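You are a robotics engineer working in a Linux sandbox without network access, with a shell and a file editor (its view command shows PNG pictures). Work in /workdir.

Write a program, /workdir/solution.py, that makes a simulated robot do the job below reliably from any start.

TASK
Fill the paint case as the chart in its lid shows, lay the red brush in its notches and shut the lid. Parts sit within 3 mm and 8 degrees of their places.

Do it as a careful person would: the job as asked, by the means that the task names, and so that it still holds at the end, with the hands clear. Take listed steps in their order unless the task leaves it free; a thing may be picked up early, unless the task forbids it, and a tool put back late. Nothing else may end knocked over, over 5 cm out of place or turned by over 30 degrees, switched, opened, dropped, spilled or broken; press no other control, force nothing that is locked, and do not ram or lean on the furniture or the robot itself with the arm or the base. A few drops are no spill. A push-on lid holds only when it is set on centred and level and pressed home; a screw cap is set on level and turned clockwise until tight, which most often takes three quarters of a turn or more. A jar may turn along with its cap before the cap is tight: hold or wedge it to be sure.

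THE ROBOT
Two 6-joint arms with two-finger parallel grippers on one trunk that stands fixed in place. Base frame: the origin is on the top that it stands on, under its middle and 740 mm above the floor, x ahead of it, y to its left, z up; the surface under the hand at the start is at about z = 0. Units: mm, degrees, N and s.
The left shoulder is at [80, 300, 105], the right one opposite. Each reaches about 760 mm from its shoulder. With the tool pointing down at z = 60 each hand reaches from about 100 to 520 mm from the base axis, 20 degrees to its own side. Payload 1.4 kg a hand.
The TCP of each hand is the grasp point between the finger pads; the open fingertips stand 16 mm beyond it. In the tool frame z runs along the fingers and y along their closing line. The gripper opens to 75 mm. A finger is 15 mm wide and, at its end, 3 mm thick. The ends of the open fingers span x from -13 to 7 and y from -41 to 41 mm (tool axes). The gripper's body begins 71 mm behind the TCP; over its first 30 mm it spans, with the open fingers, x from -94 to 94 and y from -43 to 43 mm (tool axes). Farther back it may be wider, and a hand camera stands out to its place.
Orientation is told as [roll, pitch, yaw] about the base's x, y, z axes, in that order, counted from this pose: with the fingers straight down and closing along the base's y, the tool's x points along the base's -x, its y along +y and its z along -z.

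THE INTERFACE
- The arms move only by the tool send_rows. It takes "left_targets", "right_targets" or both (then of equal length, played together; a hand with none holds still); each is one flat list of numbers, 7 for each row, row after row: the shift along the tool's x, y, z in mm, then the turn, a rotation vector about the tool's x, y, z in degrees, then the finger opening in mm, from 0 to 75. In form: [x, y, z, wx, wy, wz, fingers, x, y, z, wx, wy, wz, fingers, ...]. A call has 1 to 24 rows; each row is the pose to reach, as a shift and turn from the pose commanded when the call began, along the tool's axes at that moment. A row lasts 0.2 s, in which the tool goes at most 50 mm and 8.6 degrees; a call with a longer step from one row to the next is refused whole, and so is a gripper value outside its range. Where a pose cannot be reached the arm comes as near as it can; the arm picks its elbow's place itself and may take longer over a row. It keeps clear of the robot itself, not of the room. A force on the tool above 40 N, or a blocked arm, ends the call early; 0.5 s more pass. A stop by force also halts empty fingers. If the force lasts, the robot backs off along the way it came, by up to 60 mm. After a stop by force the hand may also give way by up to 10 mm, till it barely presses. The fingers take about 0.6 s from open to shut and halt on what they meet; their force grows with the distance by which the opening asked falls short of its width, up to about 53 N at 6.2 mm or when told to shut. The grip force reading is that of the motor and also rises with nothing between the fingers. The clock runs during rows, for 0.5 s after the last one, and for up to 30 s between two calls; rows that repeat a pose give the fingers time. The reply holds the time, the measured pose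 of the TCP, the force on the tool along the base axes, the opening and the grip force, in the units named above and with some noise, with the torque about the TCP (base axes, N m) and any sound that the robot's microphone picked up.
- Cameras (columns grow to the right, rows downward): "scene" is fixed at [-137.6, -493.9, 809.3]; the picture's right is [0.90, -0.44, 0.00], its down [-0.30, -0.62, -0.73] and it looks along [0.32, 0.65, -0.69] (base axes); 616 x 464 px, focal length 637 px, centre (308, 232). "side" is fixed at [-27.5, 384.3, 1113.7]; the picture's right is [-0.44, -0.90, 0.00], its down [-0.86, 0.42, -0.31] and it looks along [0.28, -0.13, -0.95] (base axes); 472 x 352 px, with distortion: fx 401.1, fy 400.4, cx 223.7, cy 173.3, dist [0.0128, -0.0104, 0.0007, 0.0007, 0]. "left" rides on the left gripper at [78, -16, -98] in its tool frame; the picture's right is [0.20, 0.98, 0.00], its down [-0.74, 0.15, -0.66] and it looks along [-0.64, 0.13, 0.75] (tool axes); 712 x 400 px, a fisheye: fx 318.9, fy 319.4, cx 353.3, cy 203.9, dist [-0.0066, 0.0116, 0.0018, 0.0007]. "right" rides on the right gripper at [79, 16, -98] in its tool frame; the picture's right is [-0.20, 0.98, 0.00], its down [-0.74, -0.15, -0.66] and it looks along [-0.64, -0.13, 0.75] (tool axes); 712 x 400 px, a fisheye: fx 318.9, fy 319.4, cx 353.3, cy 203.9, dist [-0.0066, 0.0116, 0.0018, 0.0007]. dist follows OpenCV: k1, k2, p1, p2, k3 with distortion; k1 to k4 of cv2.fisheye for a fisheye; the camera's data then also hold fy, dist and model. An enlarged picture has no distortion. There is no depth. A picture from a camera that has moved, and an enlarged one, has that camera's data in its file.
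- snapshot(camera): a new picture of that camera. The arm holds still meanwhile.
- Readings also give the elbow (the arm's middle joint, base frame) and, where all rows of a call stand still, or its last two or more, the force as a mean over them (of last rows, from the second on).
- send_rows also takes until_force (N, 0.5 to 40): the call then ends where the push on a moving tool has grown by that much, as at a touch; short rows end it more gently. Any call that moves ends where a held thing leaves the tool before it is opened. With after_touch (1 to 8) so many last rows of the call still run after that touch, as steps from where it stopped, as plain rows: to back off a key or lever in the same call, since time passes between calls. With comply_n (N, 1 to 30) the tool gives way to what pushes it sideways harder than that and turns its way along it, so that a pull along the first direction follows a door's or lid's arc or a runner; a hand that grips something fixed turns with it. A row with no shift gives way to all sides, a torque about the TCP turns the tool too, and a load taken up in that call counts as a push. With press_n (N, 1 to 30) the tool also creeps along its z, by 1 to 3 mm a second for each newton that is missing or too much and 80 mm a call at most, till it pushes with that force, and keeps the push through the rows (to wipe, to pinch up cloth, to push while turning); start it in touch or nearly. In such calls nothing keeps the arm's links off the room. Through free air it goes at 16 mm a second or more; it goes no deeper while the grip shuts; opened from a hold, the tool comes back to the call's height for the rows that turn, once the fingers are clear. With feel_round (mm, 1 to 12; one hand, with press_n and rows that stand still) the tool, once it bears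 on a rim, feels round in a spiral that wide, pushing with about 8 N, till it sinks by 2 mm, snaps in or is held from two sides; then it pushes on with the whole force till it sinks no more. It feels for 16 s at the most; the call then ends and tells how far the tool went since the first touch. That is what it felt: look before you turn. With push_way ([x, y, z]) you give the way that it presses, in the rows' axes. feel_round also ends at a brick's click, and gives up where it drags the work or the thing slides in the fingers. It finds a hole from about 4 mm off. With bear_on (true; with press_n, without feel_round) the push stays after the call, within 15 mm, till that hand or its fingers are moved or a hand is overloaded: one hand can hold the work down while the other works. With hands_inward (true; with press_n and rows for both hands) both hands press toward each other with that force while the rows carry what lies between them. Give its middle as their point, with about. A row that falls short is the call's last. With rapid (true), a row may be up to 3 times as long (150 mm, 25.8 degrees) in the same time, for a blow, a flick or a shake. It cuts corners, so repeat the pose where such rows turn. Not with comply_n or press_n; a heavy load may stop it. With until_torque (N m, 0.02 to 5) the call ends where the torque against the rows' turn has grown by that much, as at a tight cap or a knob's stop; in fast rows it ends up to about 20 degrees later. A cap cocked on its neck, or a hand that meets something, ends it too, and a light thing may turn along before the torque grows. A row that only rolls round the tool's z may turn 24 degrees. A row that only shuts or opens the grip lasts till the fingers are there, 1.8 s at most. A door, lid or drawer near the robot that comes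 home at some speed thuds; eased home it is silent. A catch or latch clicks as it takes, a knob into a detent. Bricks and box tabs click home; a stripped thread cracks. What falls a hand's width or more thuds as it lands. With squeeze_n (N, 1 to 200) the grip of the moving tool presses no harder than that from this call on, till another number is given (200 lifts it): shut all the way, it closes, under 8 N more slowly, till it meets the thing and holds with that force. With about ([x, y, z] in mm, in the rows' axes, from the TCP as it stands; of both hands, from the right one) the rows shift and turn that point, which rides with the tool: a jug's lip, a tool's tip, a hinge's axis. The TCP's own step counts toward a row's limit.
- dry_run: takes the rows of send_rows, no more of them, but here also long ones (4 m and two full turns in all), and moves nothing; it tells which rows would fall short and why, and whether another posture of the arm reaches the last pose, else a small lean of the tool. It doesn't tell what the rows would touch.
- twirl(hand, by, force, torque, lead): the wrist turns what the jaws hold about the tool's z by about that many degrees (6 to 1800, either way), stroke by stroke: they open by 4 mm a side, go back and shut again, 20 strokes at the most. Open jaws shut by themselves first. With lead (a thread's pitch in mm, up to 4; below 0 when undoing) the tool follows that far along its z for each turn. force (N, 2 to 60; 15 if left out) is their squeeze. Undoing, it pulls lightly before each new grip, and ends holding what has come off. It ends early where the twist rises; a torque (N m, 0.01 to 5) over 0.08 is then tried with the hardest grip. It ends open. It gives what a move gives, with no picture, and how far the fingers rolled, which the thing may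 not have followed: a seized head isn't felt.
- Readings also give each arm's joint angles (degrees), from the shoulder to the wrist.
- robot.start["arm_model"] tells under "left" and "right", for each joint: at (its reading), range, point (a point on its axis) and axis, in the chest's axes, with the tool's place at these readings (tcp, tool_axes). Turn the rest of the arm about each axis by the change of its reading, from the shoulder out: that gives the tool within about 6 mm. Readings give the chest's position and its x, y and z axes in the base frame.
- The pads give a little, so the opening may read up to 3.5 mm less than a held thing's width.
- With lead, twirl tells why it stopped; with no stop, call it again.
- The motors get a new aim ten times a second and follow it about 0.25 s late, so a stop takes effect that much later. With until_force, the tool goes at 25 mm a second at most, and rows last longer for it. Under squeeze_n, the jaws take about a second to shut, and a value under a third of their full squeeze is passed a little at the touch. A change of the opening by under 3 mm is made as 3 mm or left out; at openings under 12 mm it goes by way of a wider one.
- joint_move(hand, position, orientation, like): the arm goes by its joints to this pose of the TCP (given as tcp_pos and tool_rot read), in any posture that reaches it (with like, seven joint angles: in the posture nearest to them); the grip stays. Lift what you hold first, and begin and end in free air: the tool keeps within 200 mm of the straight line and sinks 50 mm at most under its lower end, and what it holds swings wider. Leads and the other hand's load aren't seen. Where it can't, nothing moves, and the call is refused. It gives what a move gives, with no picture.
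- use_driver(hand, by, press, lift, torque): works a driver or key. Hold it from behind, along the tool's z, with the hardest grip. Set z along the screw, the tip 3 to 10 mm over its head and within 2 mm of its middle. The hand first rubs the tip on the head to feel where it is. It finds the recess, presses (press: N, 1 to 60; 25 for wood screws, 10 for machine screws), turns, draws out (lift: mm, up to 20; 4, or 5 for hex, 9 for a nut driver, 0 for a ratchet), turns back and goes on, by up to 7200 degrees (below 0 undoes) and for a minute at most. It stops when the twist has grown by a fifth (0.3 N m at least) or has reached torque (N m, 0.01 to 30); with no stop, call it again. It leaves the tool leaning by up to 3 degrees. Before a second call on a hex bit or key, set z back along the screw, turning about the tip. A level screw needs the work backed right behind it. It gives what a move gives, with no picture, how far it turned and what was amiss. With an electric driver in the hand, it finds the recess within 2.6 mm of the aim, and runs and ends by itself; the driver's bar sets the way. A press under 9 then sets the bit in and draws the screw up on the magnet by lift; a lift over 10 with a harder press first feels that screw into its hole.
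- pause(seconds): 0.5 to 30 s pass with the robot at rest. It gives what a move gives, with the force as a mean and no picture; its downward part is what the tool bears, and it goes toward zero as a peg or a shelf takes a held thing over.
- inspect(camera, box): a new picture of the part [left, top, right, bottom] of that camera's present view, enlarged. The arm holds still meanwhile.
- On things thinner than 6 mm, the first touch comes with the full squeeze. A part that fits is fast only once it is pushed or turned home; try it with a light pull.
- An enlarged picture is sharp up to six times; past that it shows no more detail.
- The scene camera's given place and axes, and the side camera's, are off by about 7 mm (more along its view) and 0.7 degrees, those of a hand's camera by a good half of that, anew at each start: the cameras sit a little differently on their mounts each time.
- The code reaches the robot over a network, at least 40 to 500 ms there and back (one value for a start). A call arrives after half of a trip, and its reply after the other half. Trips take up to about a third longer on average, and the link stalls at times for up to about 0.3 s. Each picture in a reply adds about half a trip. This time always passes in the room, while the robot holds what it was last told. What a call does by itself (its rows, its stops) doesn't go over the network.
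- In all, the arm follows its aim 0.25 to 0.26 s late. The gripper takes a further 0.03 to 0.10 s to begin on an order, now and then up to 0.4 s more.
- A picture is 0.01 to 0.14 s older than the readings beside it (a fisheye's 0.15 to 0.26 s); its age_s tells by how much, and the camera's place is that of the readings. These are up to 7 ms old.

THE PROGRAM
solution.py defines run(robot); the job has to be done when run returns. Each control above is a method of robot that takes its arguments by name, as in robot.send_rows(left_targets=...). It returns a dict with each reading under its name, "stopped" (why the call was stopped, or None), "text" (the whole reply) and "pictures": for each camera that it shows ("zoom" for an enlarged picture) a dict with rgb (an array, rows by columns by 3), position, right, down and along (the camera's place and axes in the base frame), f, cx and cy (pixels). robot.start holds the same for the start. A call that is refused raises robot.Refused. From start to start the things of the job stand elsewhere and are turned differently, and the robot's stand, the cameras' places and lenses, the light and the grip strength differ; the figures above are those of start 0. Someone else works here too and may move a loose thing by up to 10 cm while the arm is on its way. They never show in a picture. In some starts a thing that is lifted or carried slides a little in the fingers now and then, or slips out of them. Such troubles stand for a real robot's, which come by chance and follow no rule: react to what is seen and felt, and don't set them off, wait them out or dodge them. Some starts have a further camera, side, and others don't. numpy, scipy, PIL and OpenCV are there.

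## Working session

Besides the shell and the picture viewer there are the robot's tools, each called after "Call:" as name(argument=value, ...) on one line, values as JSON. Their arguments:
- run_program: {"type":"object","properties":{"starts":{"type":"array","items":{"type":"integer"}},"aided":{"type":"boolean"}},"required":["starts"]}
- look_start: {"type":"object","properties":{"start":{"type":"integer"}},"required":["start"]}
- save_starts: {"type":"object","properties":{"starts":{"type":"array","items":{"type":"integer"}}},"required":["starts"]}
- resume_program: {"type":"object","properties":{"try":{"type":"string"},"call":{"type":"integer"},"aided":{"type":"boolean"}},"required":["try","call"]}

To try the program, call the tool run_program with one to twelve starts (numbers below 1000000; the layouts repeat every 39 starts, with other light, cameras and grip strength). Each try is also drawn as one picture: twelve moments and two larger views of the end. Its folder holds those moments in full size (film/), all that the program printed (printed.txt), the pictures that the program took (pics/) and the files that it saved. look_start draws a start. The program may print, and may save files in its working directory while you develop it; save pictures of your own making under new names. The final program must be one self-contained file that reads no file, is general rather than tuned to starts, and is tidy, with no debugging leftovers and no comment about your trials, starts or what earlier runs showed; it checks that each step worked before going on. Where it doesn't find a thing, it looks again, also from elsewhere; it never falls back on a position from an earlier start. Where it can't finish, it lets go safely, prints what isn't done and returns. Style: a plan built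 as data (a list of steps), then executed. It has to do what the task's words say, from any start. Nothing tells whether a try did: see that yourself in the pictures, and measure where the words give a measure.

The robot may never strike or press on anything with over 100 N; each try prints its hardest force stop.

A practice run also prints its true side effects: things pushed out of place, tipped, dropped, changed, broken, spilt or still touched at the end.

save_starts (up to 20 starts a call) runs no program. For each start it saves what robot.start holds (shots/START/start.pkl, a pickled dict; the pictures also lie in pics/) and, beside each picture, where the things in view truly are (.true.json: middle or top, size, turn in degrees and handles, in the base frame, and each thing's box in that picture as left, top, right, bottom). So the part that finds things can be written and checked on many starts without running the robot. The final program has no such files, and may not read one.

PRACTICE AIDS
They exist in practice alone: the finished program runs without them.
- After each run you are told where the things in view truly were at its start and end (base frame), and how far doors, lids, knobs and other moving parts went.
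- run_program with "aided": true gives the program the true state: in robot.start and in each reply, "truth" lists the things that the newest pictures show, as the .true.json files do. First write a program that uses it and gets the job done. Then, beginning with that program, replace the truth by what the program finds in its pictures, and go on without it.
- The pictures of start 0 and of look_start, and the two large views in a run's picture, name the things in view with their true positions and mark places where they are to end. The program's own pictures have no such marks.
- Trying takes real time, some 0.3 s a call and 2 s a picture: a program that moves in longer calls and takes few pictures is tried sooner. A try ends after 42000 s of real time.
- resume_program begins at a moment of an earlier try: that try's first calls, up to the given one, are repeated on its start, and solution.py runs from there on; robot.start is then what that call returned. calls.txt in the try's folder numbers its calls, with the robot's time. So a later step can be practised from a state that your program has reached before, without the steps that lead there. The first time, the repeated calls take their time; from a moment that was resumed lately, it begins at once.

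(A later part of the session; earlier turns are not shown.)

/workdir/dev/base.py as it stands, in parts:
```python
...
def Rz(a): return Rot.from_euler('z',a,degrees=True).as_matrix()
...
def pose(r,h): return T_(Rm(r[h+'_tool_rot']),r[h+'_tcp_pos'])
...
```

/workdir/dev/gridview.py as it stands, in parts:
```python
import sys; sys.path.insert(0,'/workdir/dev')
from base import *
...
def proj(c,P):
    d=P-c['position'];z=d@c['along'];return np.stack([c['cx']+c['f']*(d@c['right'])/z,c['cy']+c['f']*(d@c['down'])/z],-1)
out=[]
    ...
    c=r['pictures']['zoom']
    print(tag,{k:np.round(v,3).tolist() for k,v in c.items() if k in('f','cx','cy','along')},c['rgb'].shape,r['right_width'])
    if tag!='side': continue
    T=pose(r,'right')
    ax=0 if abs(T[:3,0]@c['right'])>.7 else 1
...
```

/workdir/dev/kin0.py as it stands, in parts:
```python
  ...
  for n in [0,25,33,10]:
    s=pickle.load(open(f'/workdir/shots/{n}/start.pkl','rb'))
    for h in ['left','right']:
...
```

View /workdir/view/m.png

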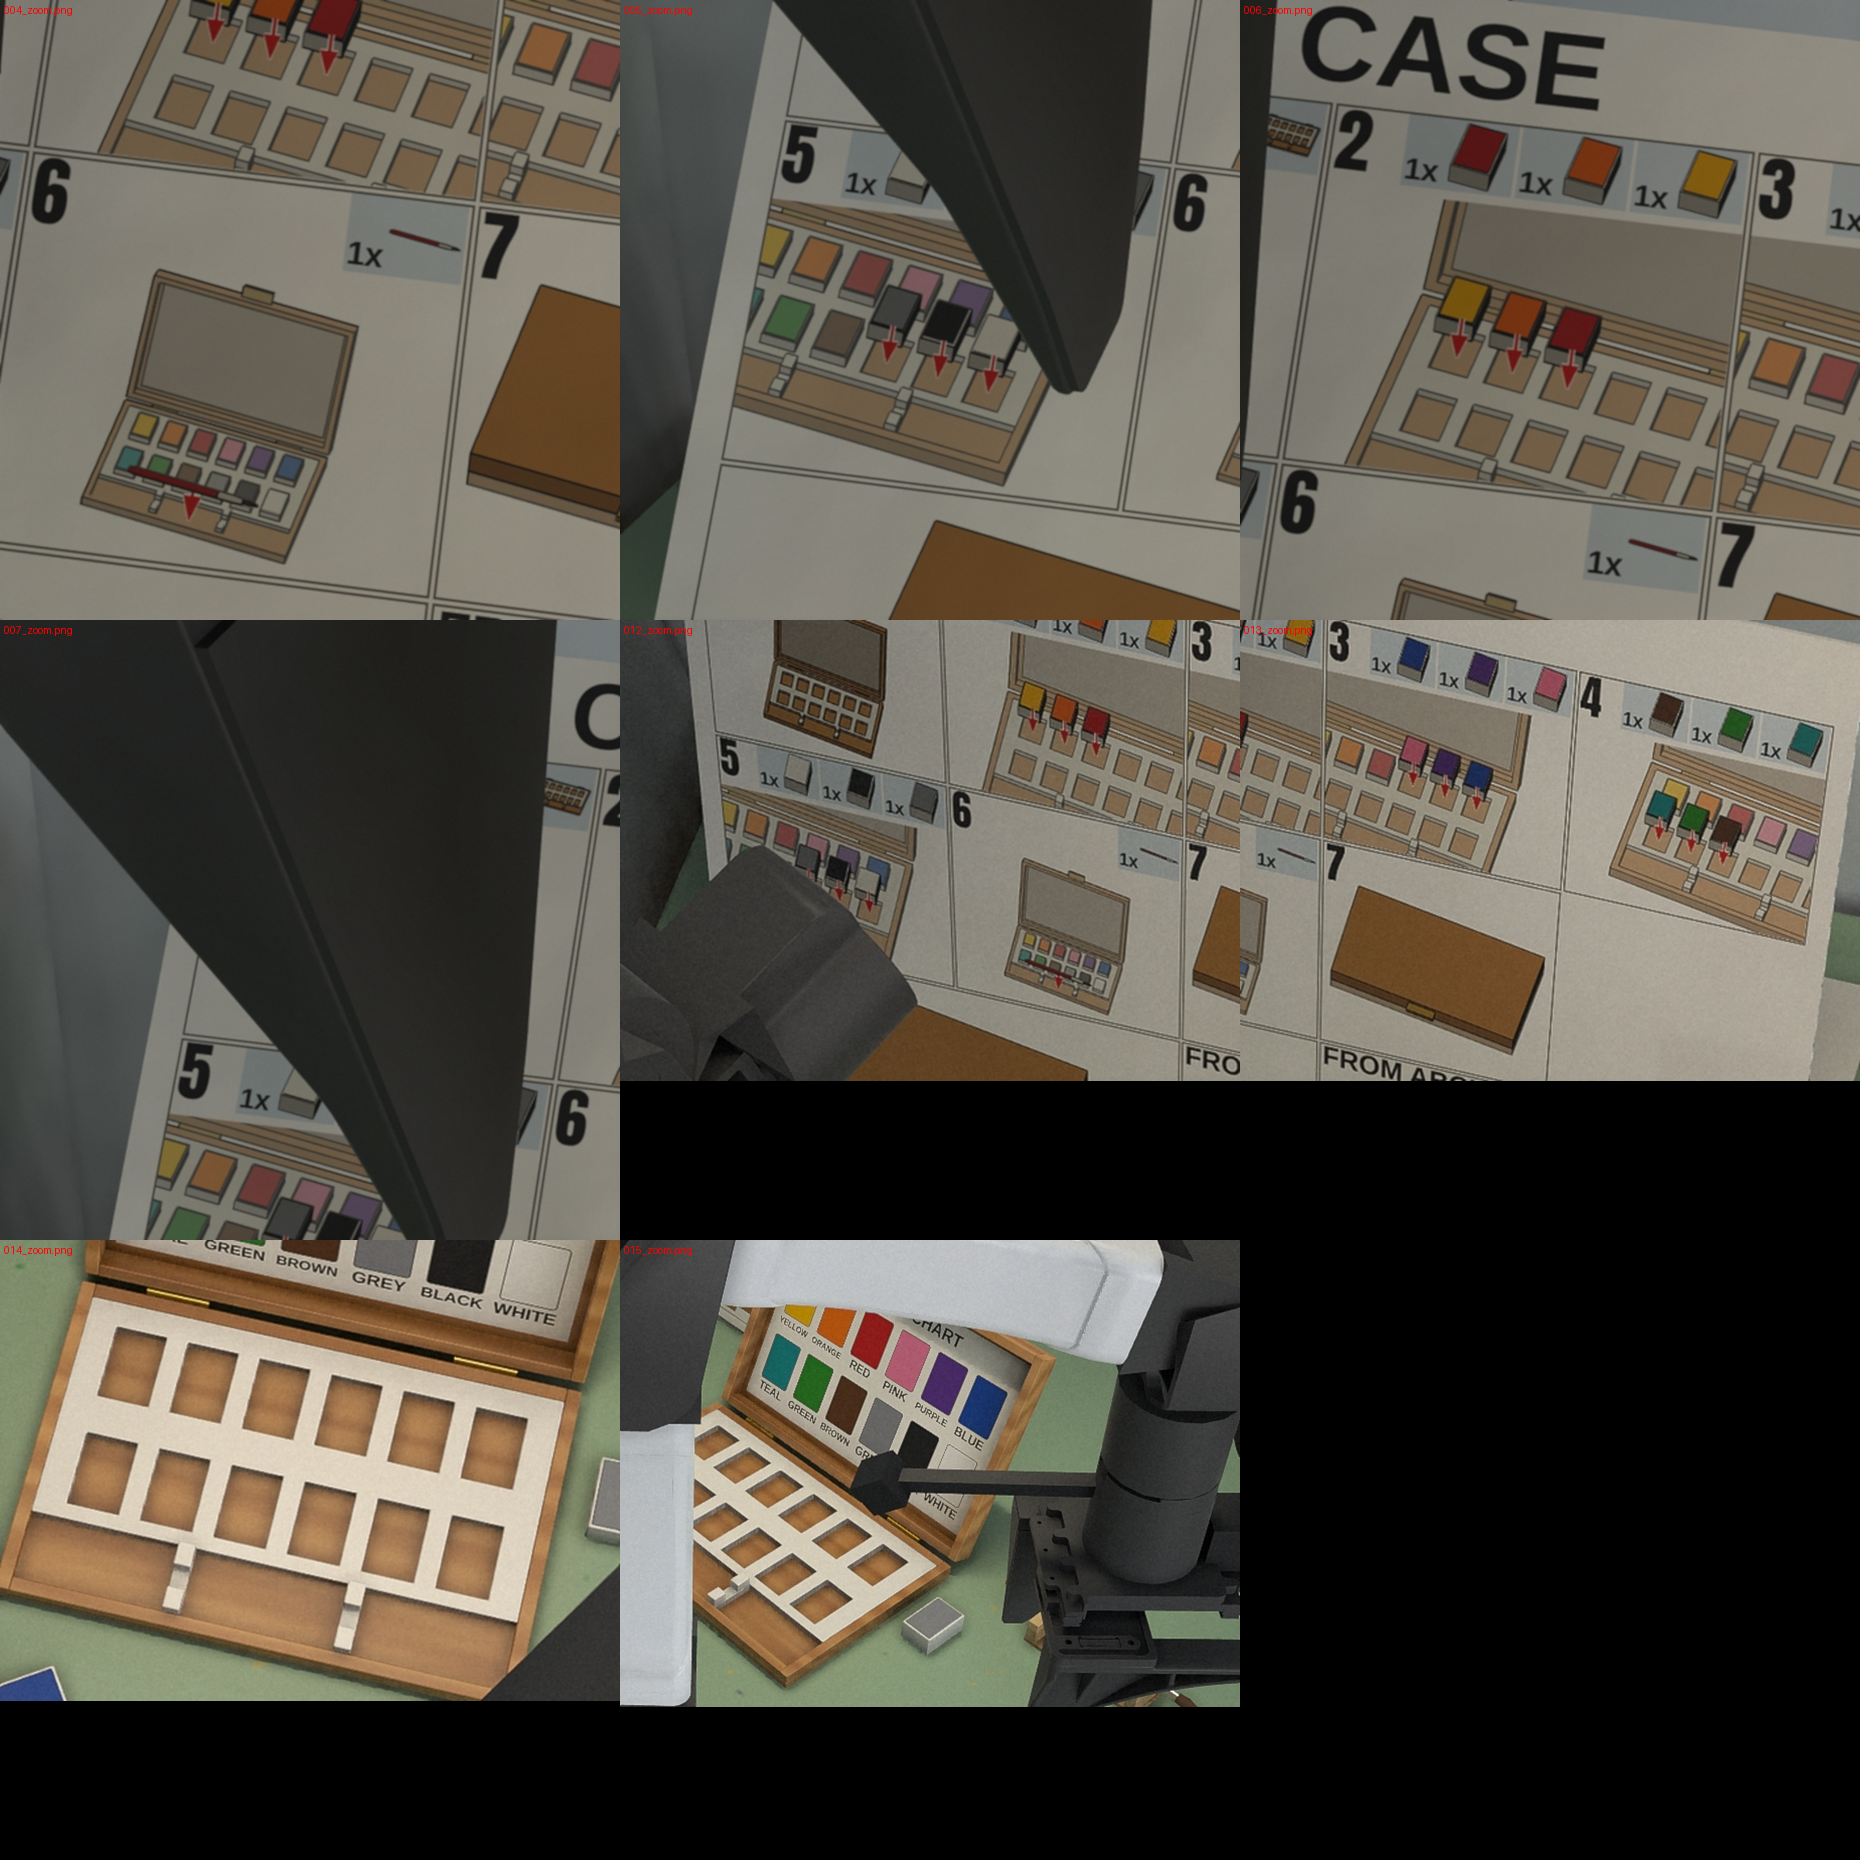

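```bash
cd /workdir; sed -i "s/,r\['right_width'\])/,list(r.keys()))/; s/T=pose(r,'right')/T=tool([300,-480,100],[0,0,80,-90,-90][len(out)],0)/" dev/gridview.py; python3 dev/gridview.py
```

```text
side {'along': [-0.002, 0.976, -0.217], 'f': 709.4, 'cx': 179.0, 'cy': 153.3} (351, 472, 3) ['stopped', 'text', '1.45 times; it has an f, cx and cy of its own', 'pictures']
side {'along': [-0.002, 0.976, -0.217], 'f': 709.4, 'cx': 179.0, 'cy': 153.3} (351, 472, 3) ['stopped', 'text', '1.45 times; it has an f, cx and cy of its own', 'pictures']
side {'along': [-0.002, 0.976, -0.217], 'f': 709.4, 'cx': 179.0, 'cy': 153.3} (351, 472, 3) ['stopped', 'text', '1.45 times; it has an f, cx and cy of its own', 'pictures']
side {'along': [-0.002, 0.976, -0.217], 'f': 709.4, 'cx': 179.0, 'cy': 153.3} (351, 472, 3) ['stopped', 'text', '1.45 times; it has an f, cx and cy of its own', 'pictures']
side {'along': [-0.002, 0.976, -0.217], 'f': 709.4, 'cx': 179.0, 'cy': 153.3} (351, 472, 3) ['stopped', 'text', '1.45 times; it has an f, cx and cy of its own', 'pictures']
f75 {'along': [0.648, -0.14, -0.749], 'f': 281.2, 'cx': 349.5, 'cy': 363.6} (712, 712, 3) ['stopped', 'text', '0.88 times; it has an f, cx and cy of its own', 'pictures']
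t75 {'along': [0.648, -0.14, -0.749], 'f': 827.5, 'cx': 350.3, 'cy': 367.7} (712, 712, 3) ['stopped', 'text', '2.59 times; it has an f, cx and cy of its own', 'pictures']
f50 {'along': [0.648, -0.14, -0.749], 'f': 281.2, 'cx': 349.5, 'cy': 363.6} (712, 712, 3) ['stopped', 'text', '0.88 times; it has an f, cx and cy of its own', 'pictures']
t50 {'along': [0.648, -0.14, -0.749], 'f': 827.5, 'cx': 350.3, 'cy': 367.7} (712, 712, 3) ['stopped', 'text', '2.59 times; it has an f, cx and cy of its own', 'pictures']
f25 {'along': [0.648, -0.14, -0.749], 'f': 281.2, 'cx': 349.5, 'cy': 363.6} (712, 712, 3) ['stopped', 'text', '0.88 times; it has an f, cx and cy of its own', 'pictures']
t25 {'along': [0.648, -0.14, -0.749], 'f': 827.5, 'cx': 350.3, 'cy': 367.7} (712, 712, 3) ['stopped', 'text', '2.59 times; it has an f, cx and cy of its own', 'pictures']
f0 {'along': [0.648, -0.14, -0.749], 'f': 281.2, 'cx': 349.5, 'cy': 363.6} (712, 712, 3) ['stopped', 'text', '0.88 times; it has an f, cx and cy of its own', 'pictures']
t0 {'along': [0.648, -0.14, -0.749], 'f': 827.5, 'cx': 350.3, 'cy': 367.7} (712, 712, 3) ['stopped', 'text', '2.59 times; it has an f, cx and cy of its own', 'pictures']
```

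View /workdir/view/m.png

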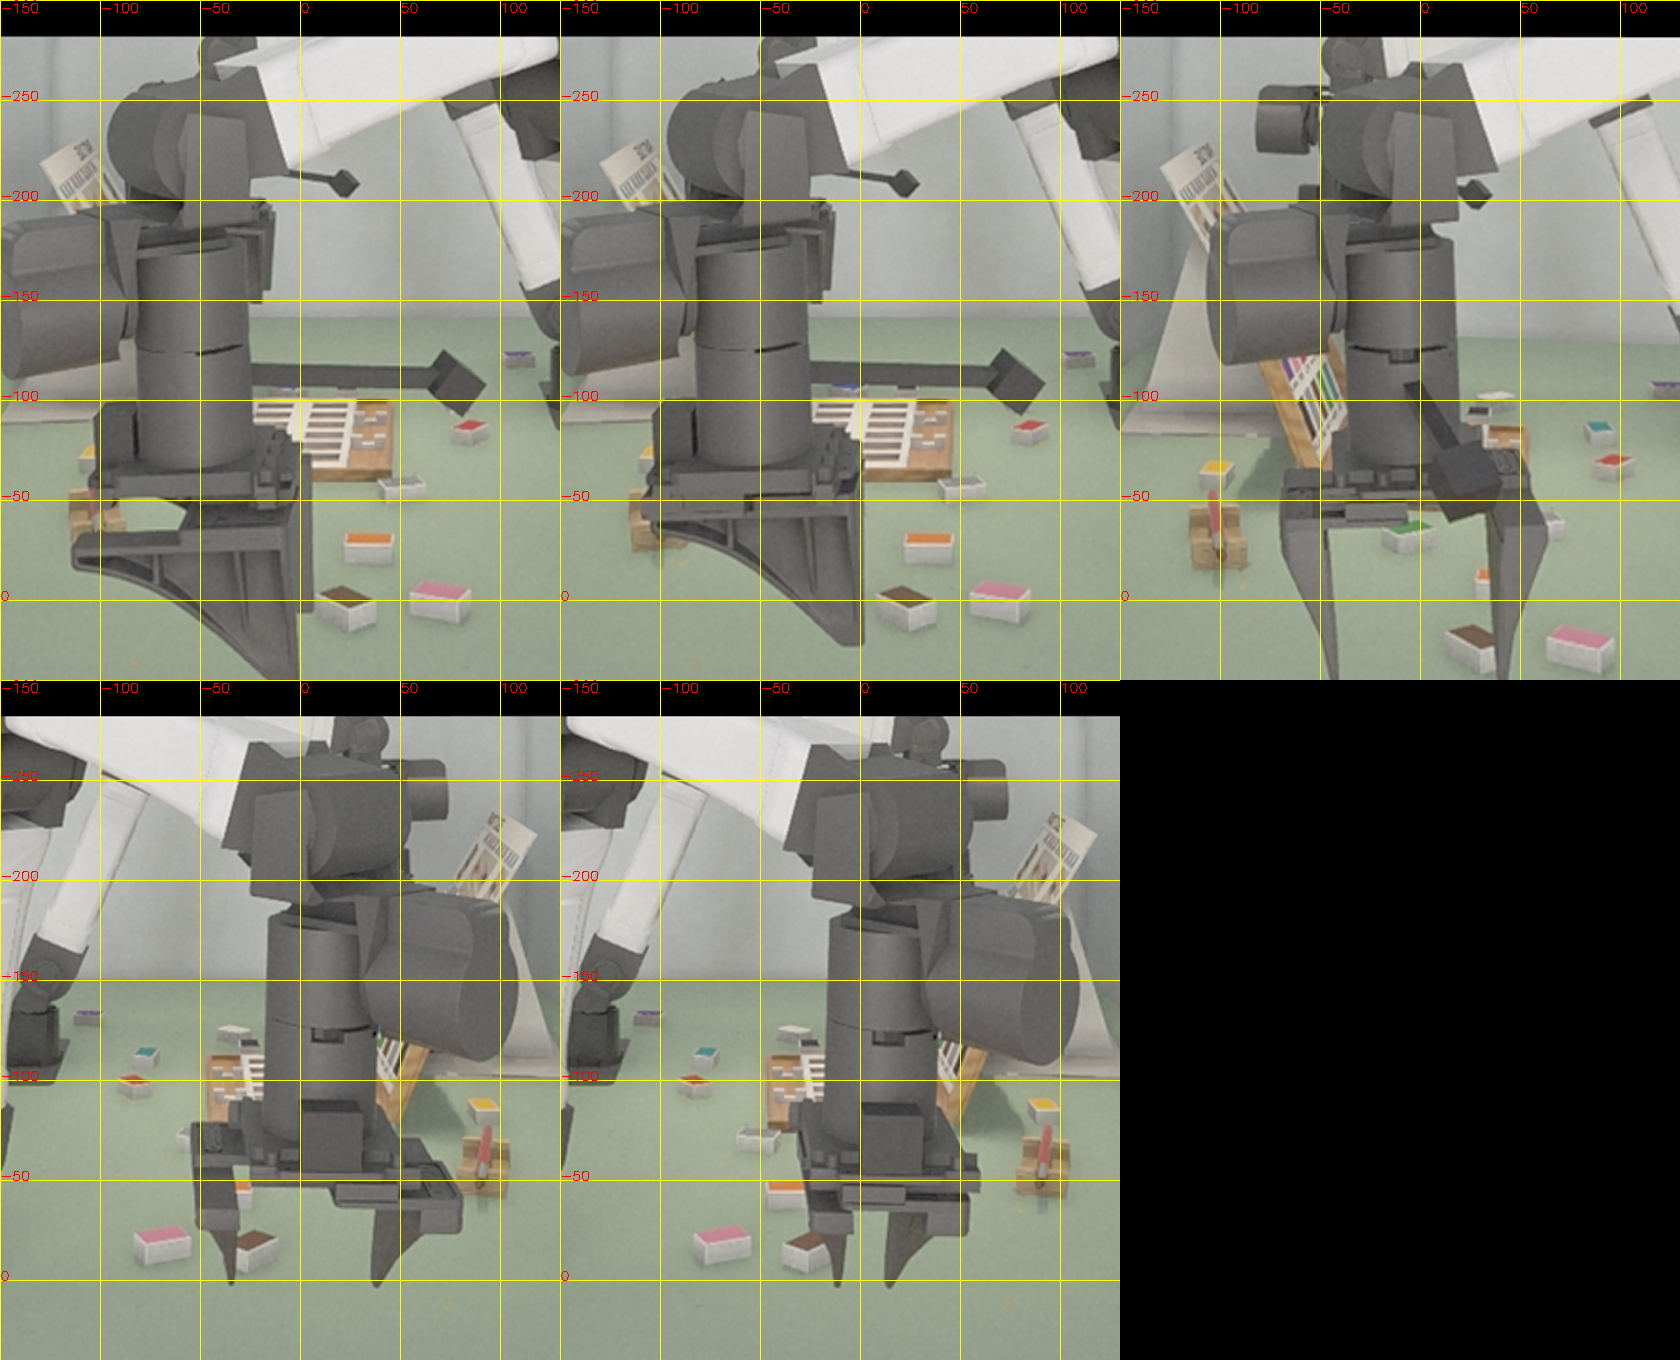

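```bash
cd /workdir
python3 - <<'E'
import pickle,cv2,numpy as np
log=pickle.load(open('runs/007_start12/log.pkl','rb'))
D={t:r['pictures']['zoom']['rgb'] for t,r in log}
g=lambda im:(255*(im/255.)**.6).astype(np.uint8)
cv2.imwrite('view/m.png',np.vstack([np.hstack([g(D['t75']),g(D['t25'])]),np.hstack([g(D['f75']),g(D['t0'])])])[...,::-1])
E
```

```text
(no output)
```

View /workdir/view/m.png

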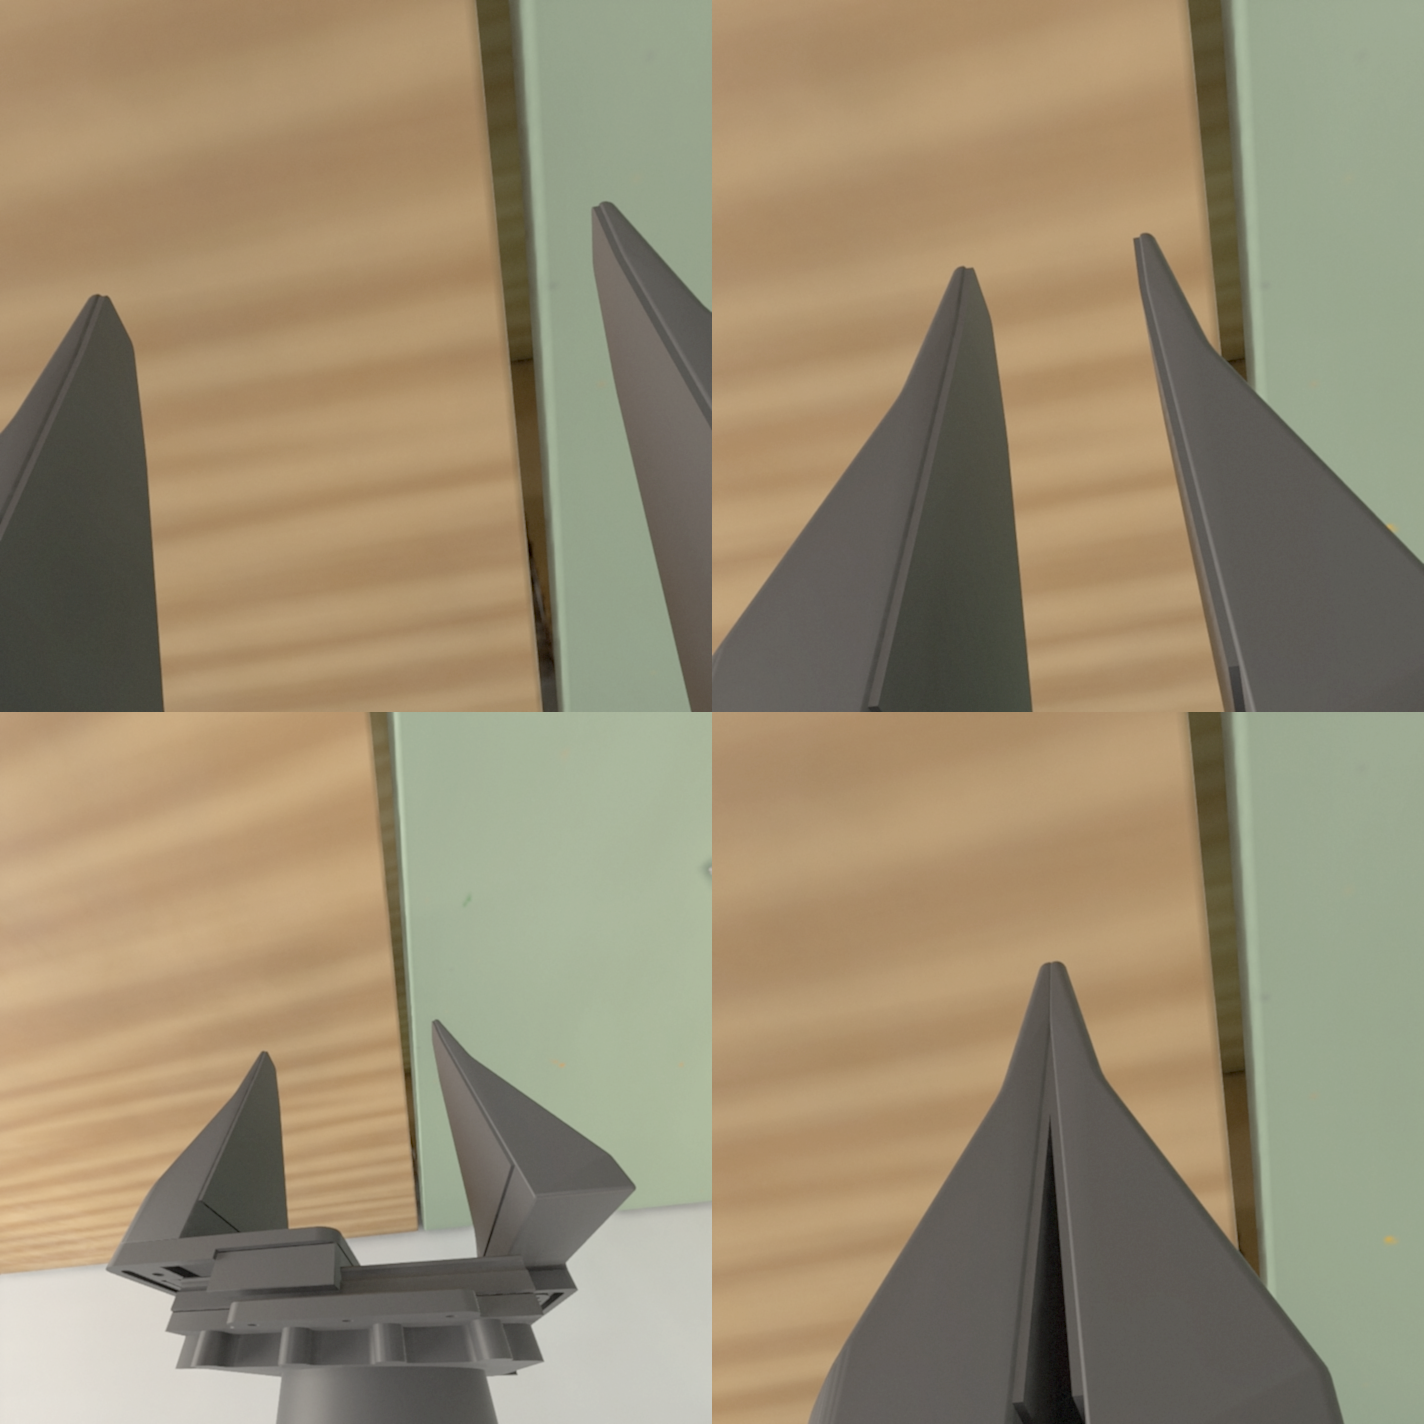

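```bash
cd /workdir; cat >> dev/base.py <<'E'
def loadpic(p):
    import json,cv2
    c=json.load(open(p+'.json'))
    c={k:(np.array(v) if isinstance(v,list) else v) for k,v in c.items()}
    c['rgb']=cv2.imread(p+'.png')[...,::-1].copy();return c
def proj(c,P):
    d=P-c['position'];z=d@c['along'];return np.stack([c['cx']+c['f']*(d@c['right'])/z,c['cy']+c['f']*(d@c['down'])/z],-1)
def ray(c,uv):
    uv=np.asarray(uv,float)
    return ((uv[...,0:1]-c['cx'])/c['f'])*c['right']+((uv[...,1:2]-c['cy'])/c['f'])*c['down']+c['along']
E
python3 - <<'E'
import sys; sys.path.insert(0,'/workdir/dev')
from base import *
import cv2
np.set_printoptions(precision=1,suppress=True,linewidth=160)
c=dict(position=np.array([79,16,-98.]),right=np.array([-.2,.98,0]),down=np.array([-.74,-.15,-.66]),along=np.array([-.64,-.13,.75]),f=827.5,cx=350.3,cy=367.7)
def tri(obs,s):
    A=[];b=[]
    for w,uv in obs:
        d=ray(c,uv);d/=np.linalg.norm(d);M=np.eye(3)-np.outer(d,d);A.append(M);b.append(M@(c['position']-[0,s*w/2,0]))
    return np.linalg.lstsq(np.vstack(A),np.hstack(b),rcond=None)[0]
print(tri([(75,(107,297)),(25,(260,268)),(0,(340,251))],-1))
print(tri([(75,(133,347)),(25,(279,322))],-1))
print(tri([(75,(592,208)),(25,(422,238)),(0,(340,251))],1))
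print('knee',tri([(25,(192,388)),(0,(291,378))],-1),tri([(25,(496,346)),(0,(389,360))],1))
print('shoulder',tri([(25,(2,650)),(0,(135,632))],-1))
c=loadpic('runs/006_start14/pics/014_zoom')
u=np.arange(-140,140,.2);v=np.arange(100,-100,-.2);U,V=np.meshgrid(u,v)
P=np.stack([U,V,U*0+10],-1)@Rz(-90).T+[294,-176,0]
uv=proj(c,P).astype(np.float32);im=cv2.remap(c['rgb'],uv[...,0],uv[...,1],cv2.INTER_CUBIC)
for a in range(-140,140,20):
    cv2.line(im,((a+140)*5,0),((a+140)*5,1000),(0,0,255),1);cv2.putText(im,str(a),((a+140)*5,12),0,.45,(255,255,0))
for a in range(-100,100,20):
    cv2.line(im,(0,(100-a)*5),(1400,(100-a)*5),(0,0,255),1);cv2.putText(im,str(a),(0,(100-a)*5),0,.45,(255,255,0))
cv2.imwrite('view/m.png',im[...,::-1])
E
```

```text
[12.2  0.9  6.8]
[1.1 0.9 7.1]
[12.   0.8  7.7]
knee [ 15.6  -4.2 -23.4] [ 16.4   7.9 -24.6]
shoulder [ 19.7 -15.1 -59.4]
```

View /workdir/view/m.png

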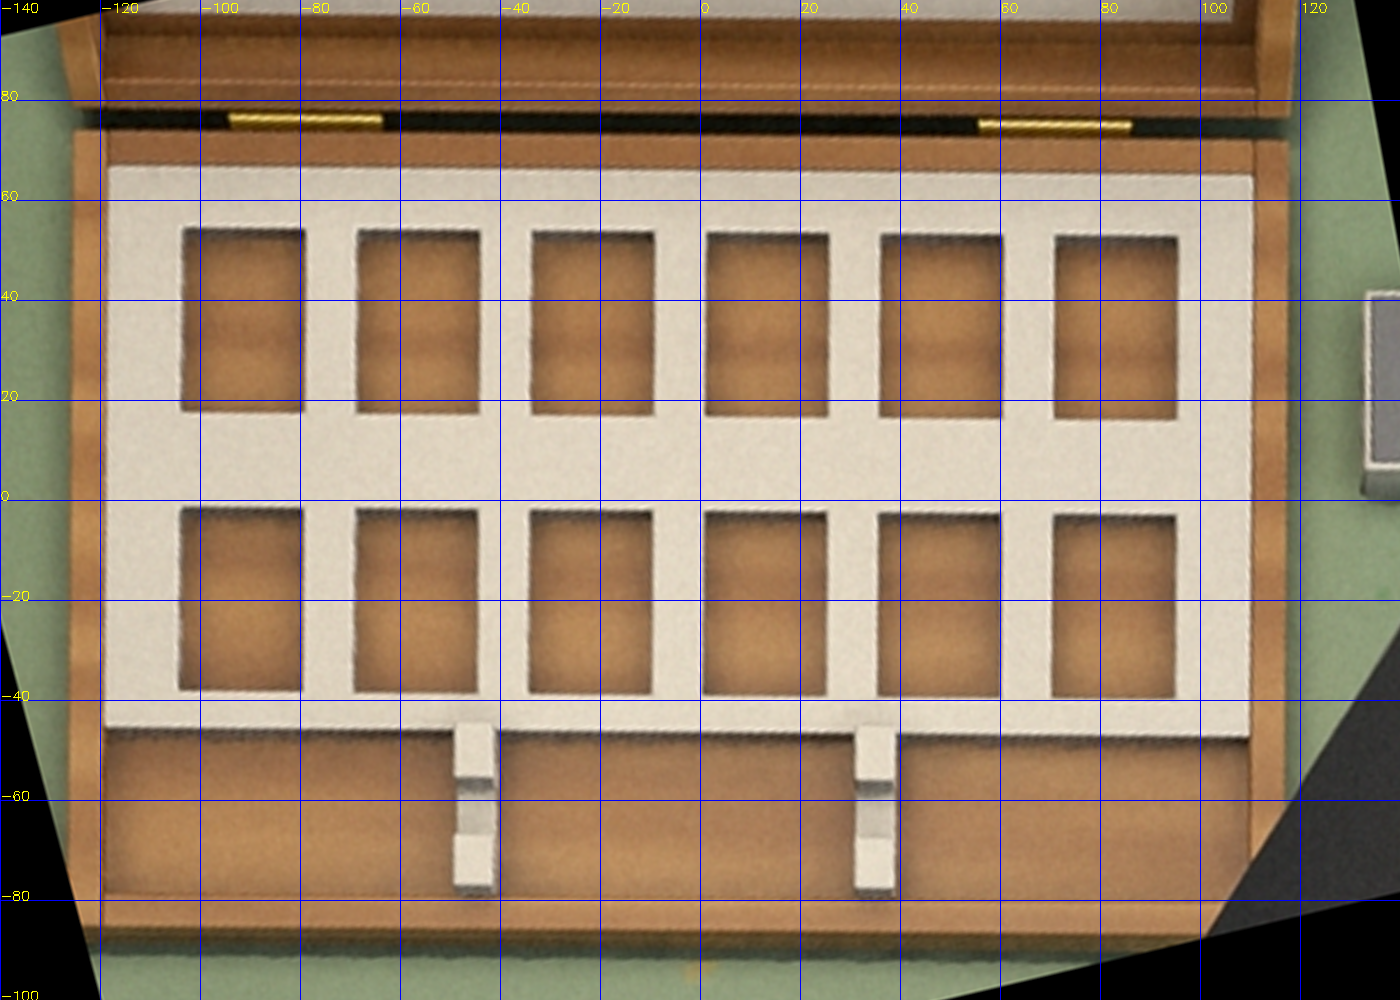

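```bash
cd /workdir
python3 - <<'E'
import sys; sys.path.insert(0,'/workdir/dev')
from base import *
import cv2,pickle
# pole and arm bases, rectified on the plane y=0 from low side views
out=[]
for n in (12,34,11):
    s=pickle.load(open(f'shots/{n}/start.pkl','rb'));c=s['pictures']['side']
    u=np.arange(-300,200,1.);v=np.arange(600,-50,-1.);U,V=np.meshgrid(u,v)
    uv=proj(c,np.stack([U,U*0,V],-1)).astype(np.float32);im=cv2.remap(c['rgb'],uv[...,0],uv[...,1],cv2.INTER_CUBIC)
    for a in range(-300,200,50):
        cv2.line(im,(a+300,0),(a+300,1000),(255,255,0),1);cv2.putText(im,str(a),(a+300,12),0,.4,(255,0,0))
    for a in range(0,600,50):
        cv2.line(im,(0,600-a),(1400,600-a),(255,255,0),1);cv2.putText(im,str(a),(0,600-a),0,.4,(255,0,0))
    out.append(im)
cv2.imwrite('view/m.png',np.hstack(out)[...,::-1])
# finger apex statistics from the start pictures
for h in ('left','right'):
  res=[]
  for n in range(39):
    s=pickle.load(open(f'shots/{n}/start.pkl','rb'));c=s['pictures'][h];T=pose(s,h)
    if n<3: print(h,np.round(T[:3,:3].T@(c['position']-T[:3,3]),2),[np.round(T[:3,:3].T@c[k],4) for k in('right','down','along')])
    res.append(np.r_[T[:3,:3].T@(c['position']-T[:3,3]),np.concatenate([T[:3,:3].T@c[k] for k in('right','down','along')])])
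  print(np.round(np.mean(res,0),4),np.round(np.std(res,0),3))
E
```

```text
left [ 78.98 -16.73 -97.66] [array([ 2.018e-01,  9.794e-01, -2.000e-04]), array([-0.7386,  0.152 , -0.6568]), array([-0.6433,  0.1326,  0.754 ])]
left [ 79.34 -15.73 -97.84] [array([0.2034, 0.9791, 0.    ]), array([-0.74  ,  0.1537, -0.6548]), array([-0.6412,  0.1331,  0.7557])]
left [ 79.27 -16.32 -97.86] [array([0.2027, 0.9793, 0.0017]), array([-0.738,  0.154, -0.657]), array([-0.6435,  0.1318,  0.7539])]
[ 78.6029 -16.1509 -97.7206   0.2026   0.9793   0.      -0.7385   0.1528
  -0.6567  -0.6431   0.1331   0.7541] [0.596 0.467 0.314 0.001 0.    0.001 0.001 0.001 0.001 0.001 0.001 0.001]
right [ 79.48  17.89 -97.63] [array([-2.030e-01,  9.792e-01, -3.000e-04]), array([-0.7376, -0.1531, -0.6577]), array([-0.644 , -0.1333,  0.7533])]
right [ 77.46  16.98 -98.04] [array([-0.2008,  0.9796,  0.    ]), array([-0.7395, -0.1516, -0.6559]), array([-0.6424, -0.1318,  0.755 ])]
right [ 79.64  17.54 -97.56] [array([-2.033e-01,  9.791e-01,  6.000e-04]), array([-0.7382, -0.1529, -0.657 ]), array([-0.6432, -0.134 ,  0.7538])]
[ 7.82408e+01  1.63661e+01 -9.78061e+01 -2.03100e-01  9.79200e-01
 -1.00000e-04 -7.38300e-01 -1.53200e-01 -6.56800e-01 -6.43100e-01
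 -1.33300e-01  7.54100e-01] [1.043e+00 1.191e+00 2.130e-01 1.000e-03 0.000e+00 1.000e-03 1.000e-03
 1.000e-03 1.000e-03 1.000e-03 1.000e-03 1.000e-03]
```

View /workdir/view/m.png

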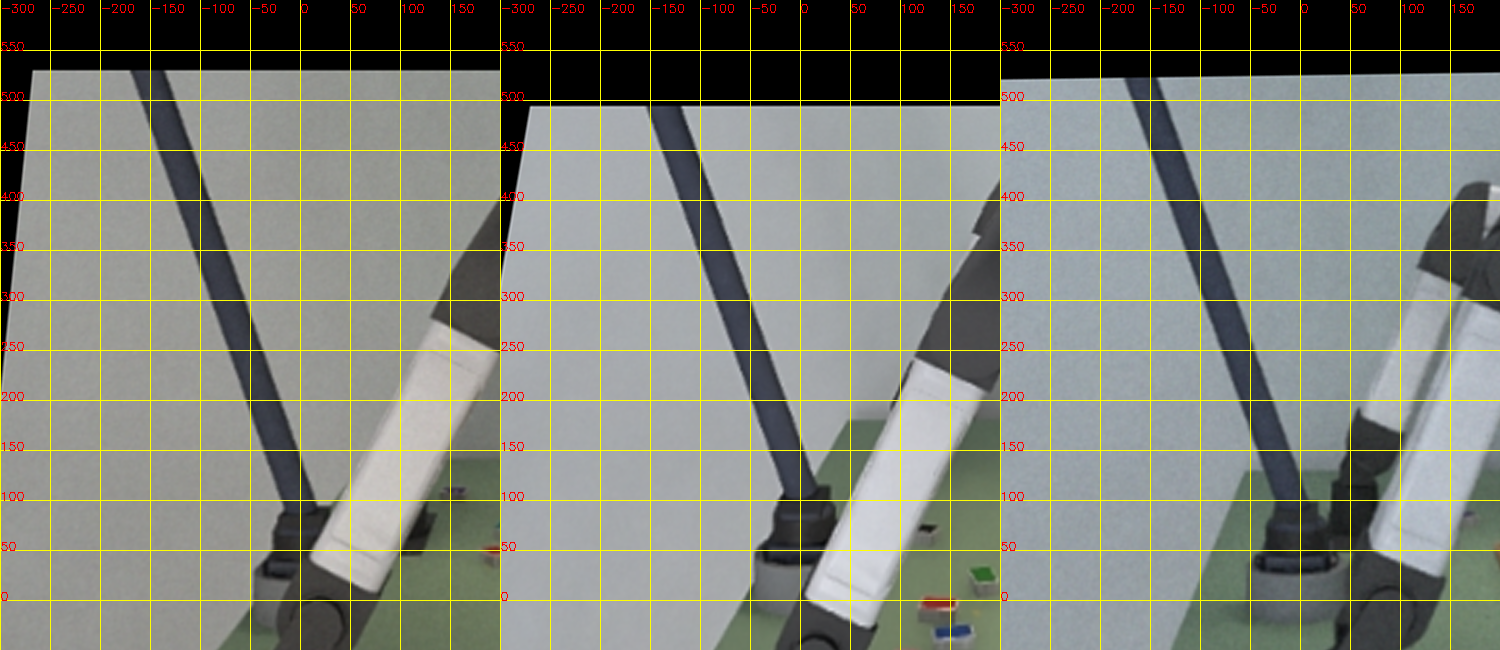

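```bash
cd /workdir
python3 - <<'E'
import sys; sys.path.insert(0,'/workdir/dev')
from base import *
import cv2,pickle
np.set_printoptions(precision=1,suppress=True,linewidth=160)
tiles=[]
for h,pts in (('right',[(263,180),(449,148)]),('left',[(261,146),(441,178)])):
  res=[]
  for n in range(39):
    s=pickle.load(open(f'shots/{n}/start.pkl','rb'));c=s['pictures'][h];T=pose(s,h)
    g=cv2.GaussianBlur(c['rgb'].astype(np.float32).max(2),(0,0),.6);ap=[]
    for (u,v) in pts:
        w=cv2.resize(g[v-30:v+30,u-30:u+30],None,fx=4,fy=4,interpolation=cv2.INTER_CUBIC)
        lo=np.percentile(w[200:],15);hi=np.median(w[:40])
        m=(w<(lo+hi)/2).astype(np.uint8);k,lab=cv2.connectedComponents(m)
        l=np.bincount(lab[-1][lab[-1]>0]).argmax() if (lab[-1]>0).any() else 0
        ys,xs=np.nonzero(lab==l);y0=ys.min();ap.append((xs[ys<y0+3].mean()/4-.375+u-30,y0/4-.5+v-30))
    ap=np.array(ap)
    K=np.array([[c['f'],0,c['cx']],[0,c['fy'],c['cy']],[0,0,1]])
    xy=cv2.fisheye.undistortPoints(ap[None],K,np.array(c['dist']))[0]
    d=(xy[:,:1]*c['right']+xy[:,1:]*c['down']+c['along'])@T[:3,:3];o=T[:3,:3].T@(c['position']-T[:3,3])
    A=[];b=[]
    for dd,sg in zip(d,(-1,1)):
        dd=dd/np.linalg.norm(dd);M=np.eye(3)-np.outer(dd,dd);A.append(M);b.append(M@(o-[0,sg*39,0]))
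    p=np.linalg.lstsq(np.vstack(A),np.hstack(b),rcond=None)[0]
    res.append(np.r_[ap.ravel(),p,o])
  res=np.array(res);print(h);print(res[:12]);print(np.median(res,0),1.48*np.median(abs(res-np.median(res,0)),0))
E
```

```text
right
[[257.9 149.5 449.6 146.8  17.4   4.    9.   79.5  17.9 -97.6]
 [276.3 179.  452.9 148.2   3.5   5.7  14.2  77.5  17.  -98. ]
 [260.9 162.5 440.  132.   13.7   1.2  16.7  79.6  17.5 -97.6]
 [256.4 172.8 434.8 141.5   7.6  -3.   14.3  76.6  16.1 -97.8]
 [270.4 174.  444.  144.    5.3   2.9  17.5  78.4  17.5 -97.8]
 [265.1 178.  438.9 146.8   6.9  -1.3  15.9  80.2  15.9 -98.1]
 [280.4 178.5 430.5 150.8  -9.2  -0.8  34.5  77.8  17.3 -97.8]
 [273.  172.5 444.7 144.    2.9   2.6  19.3  76.8  16.3 -97.8]
 [271.7 175.5 423.2 117.5   5.6  -1.3  29.7  78.2  17.4 -96.8]
 [264.9 178.5 453.6 117.5  17.    4.    5.2  77.6  15.6 -98. ]
 [232.9 164.8 439.2 148.   22.3  -5.   -1.3  80.3  15.6 -97.6]
 [270.1 184.5 448.2 152.2   3.9  -0.1  11.5  78.4  14.1 -98. ]]
[265.3 173.2 444.  144.    7.4   0.7  14.8  78.1  16.3 -97.8] [7.9 5.5 7.2 5.2 3.1 2.9 2.8 1.3 1.8 0.2]
left
[[259.9 144.5 439.  175.8   7.9  -2.5  13.6  79.  -16.7 -97.7]
 [259.6 133.2 437.3 163.5  11.9  -2.7  17.6  79.3 -15.7 -97.8]
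 [261.7 146.5 443.5 178.5   8.9  -0.9  10.9  79.3 -16.3 -97.9]
 [280.9 150.2 448.  180.    2.2   7.   19.7  78.5 -15.5 -97.7]
 [257.2 157.8 426.7 187.2  -0.9  -3.8  16.8  79.5 -16.4 -98.1]
 [273.7 126.2 446.3 172.   11.1   1.4  17.5  78.4 -16.9 -97.8]
 [264.  145.8 436.5 173.8   4.9  -0.9  18.4  78.8 -16.  -97.6]
 [259.5 152.5 433.4 182.5   2.5  -1.5  15.   78.6 -15.4 -98. ]
 [268.4 148.8 446.5 178.5   7.2   1.4  13.1  78.9 -17.  -97.7]
 [263.4 145.2 440.1 175.8   6.2  -0.2  14.8  78.2 -15.6 -97.9]
 [259.7 135.5 448.3 168.   14.2  -2.    9.6  78.3 -16.7 -97.7]
 [267.9 143.8 460.  153.   16.8   2.4   8.3  77.7 -16.  -97.9]]
[261.  146.  440.1 175.8   7.2  -0.9  14.2  78.7 -16.1 -97.8] [6.3 7.4 7.1 6.3 6.2 2.3 5.7 0.6 0.6 0.1]
```

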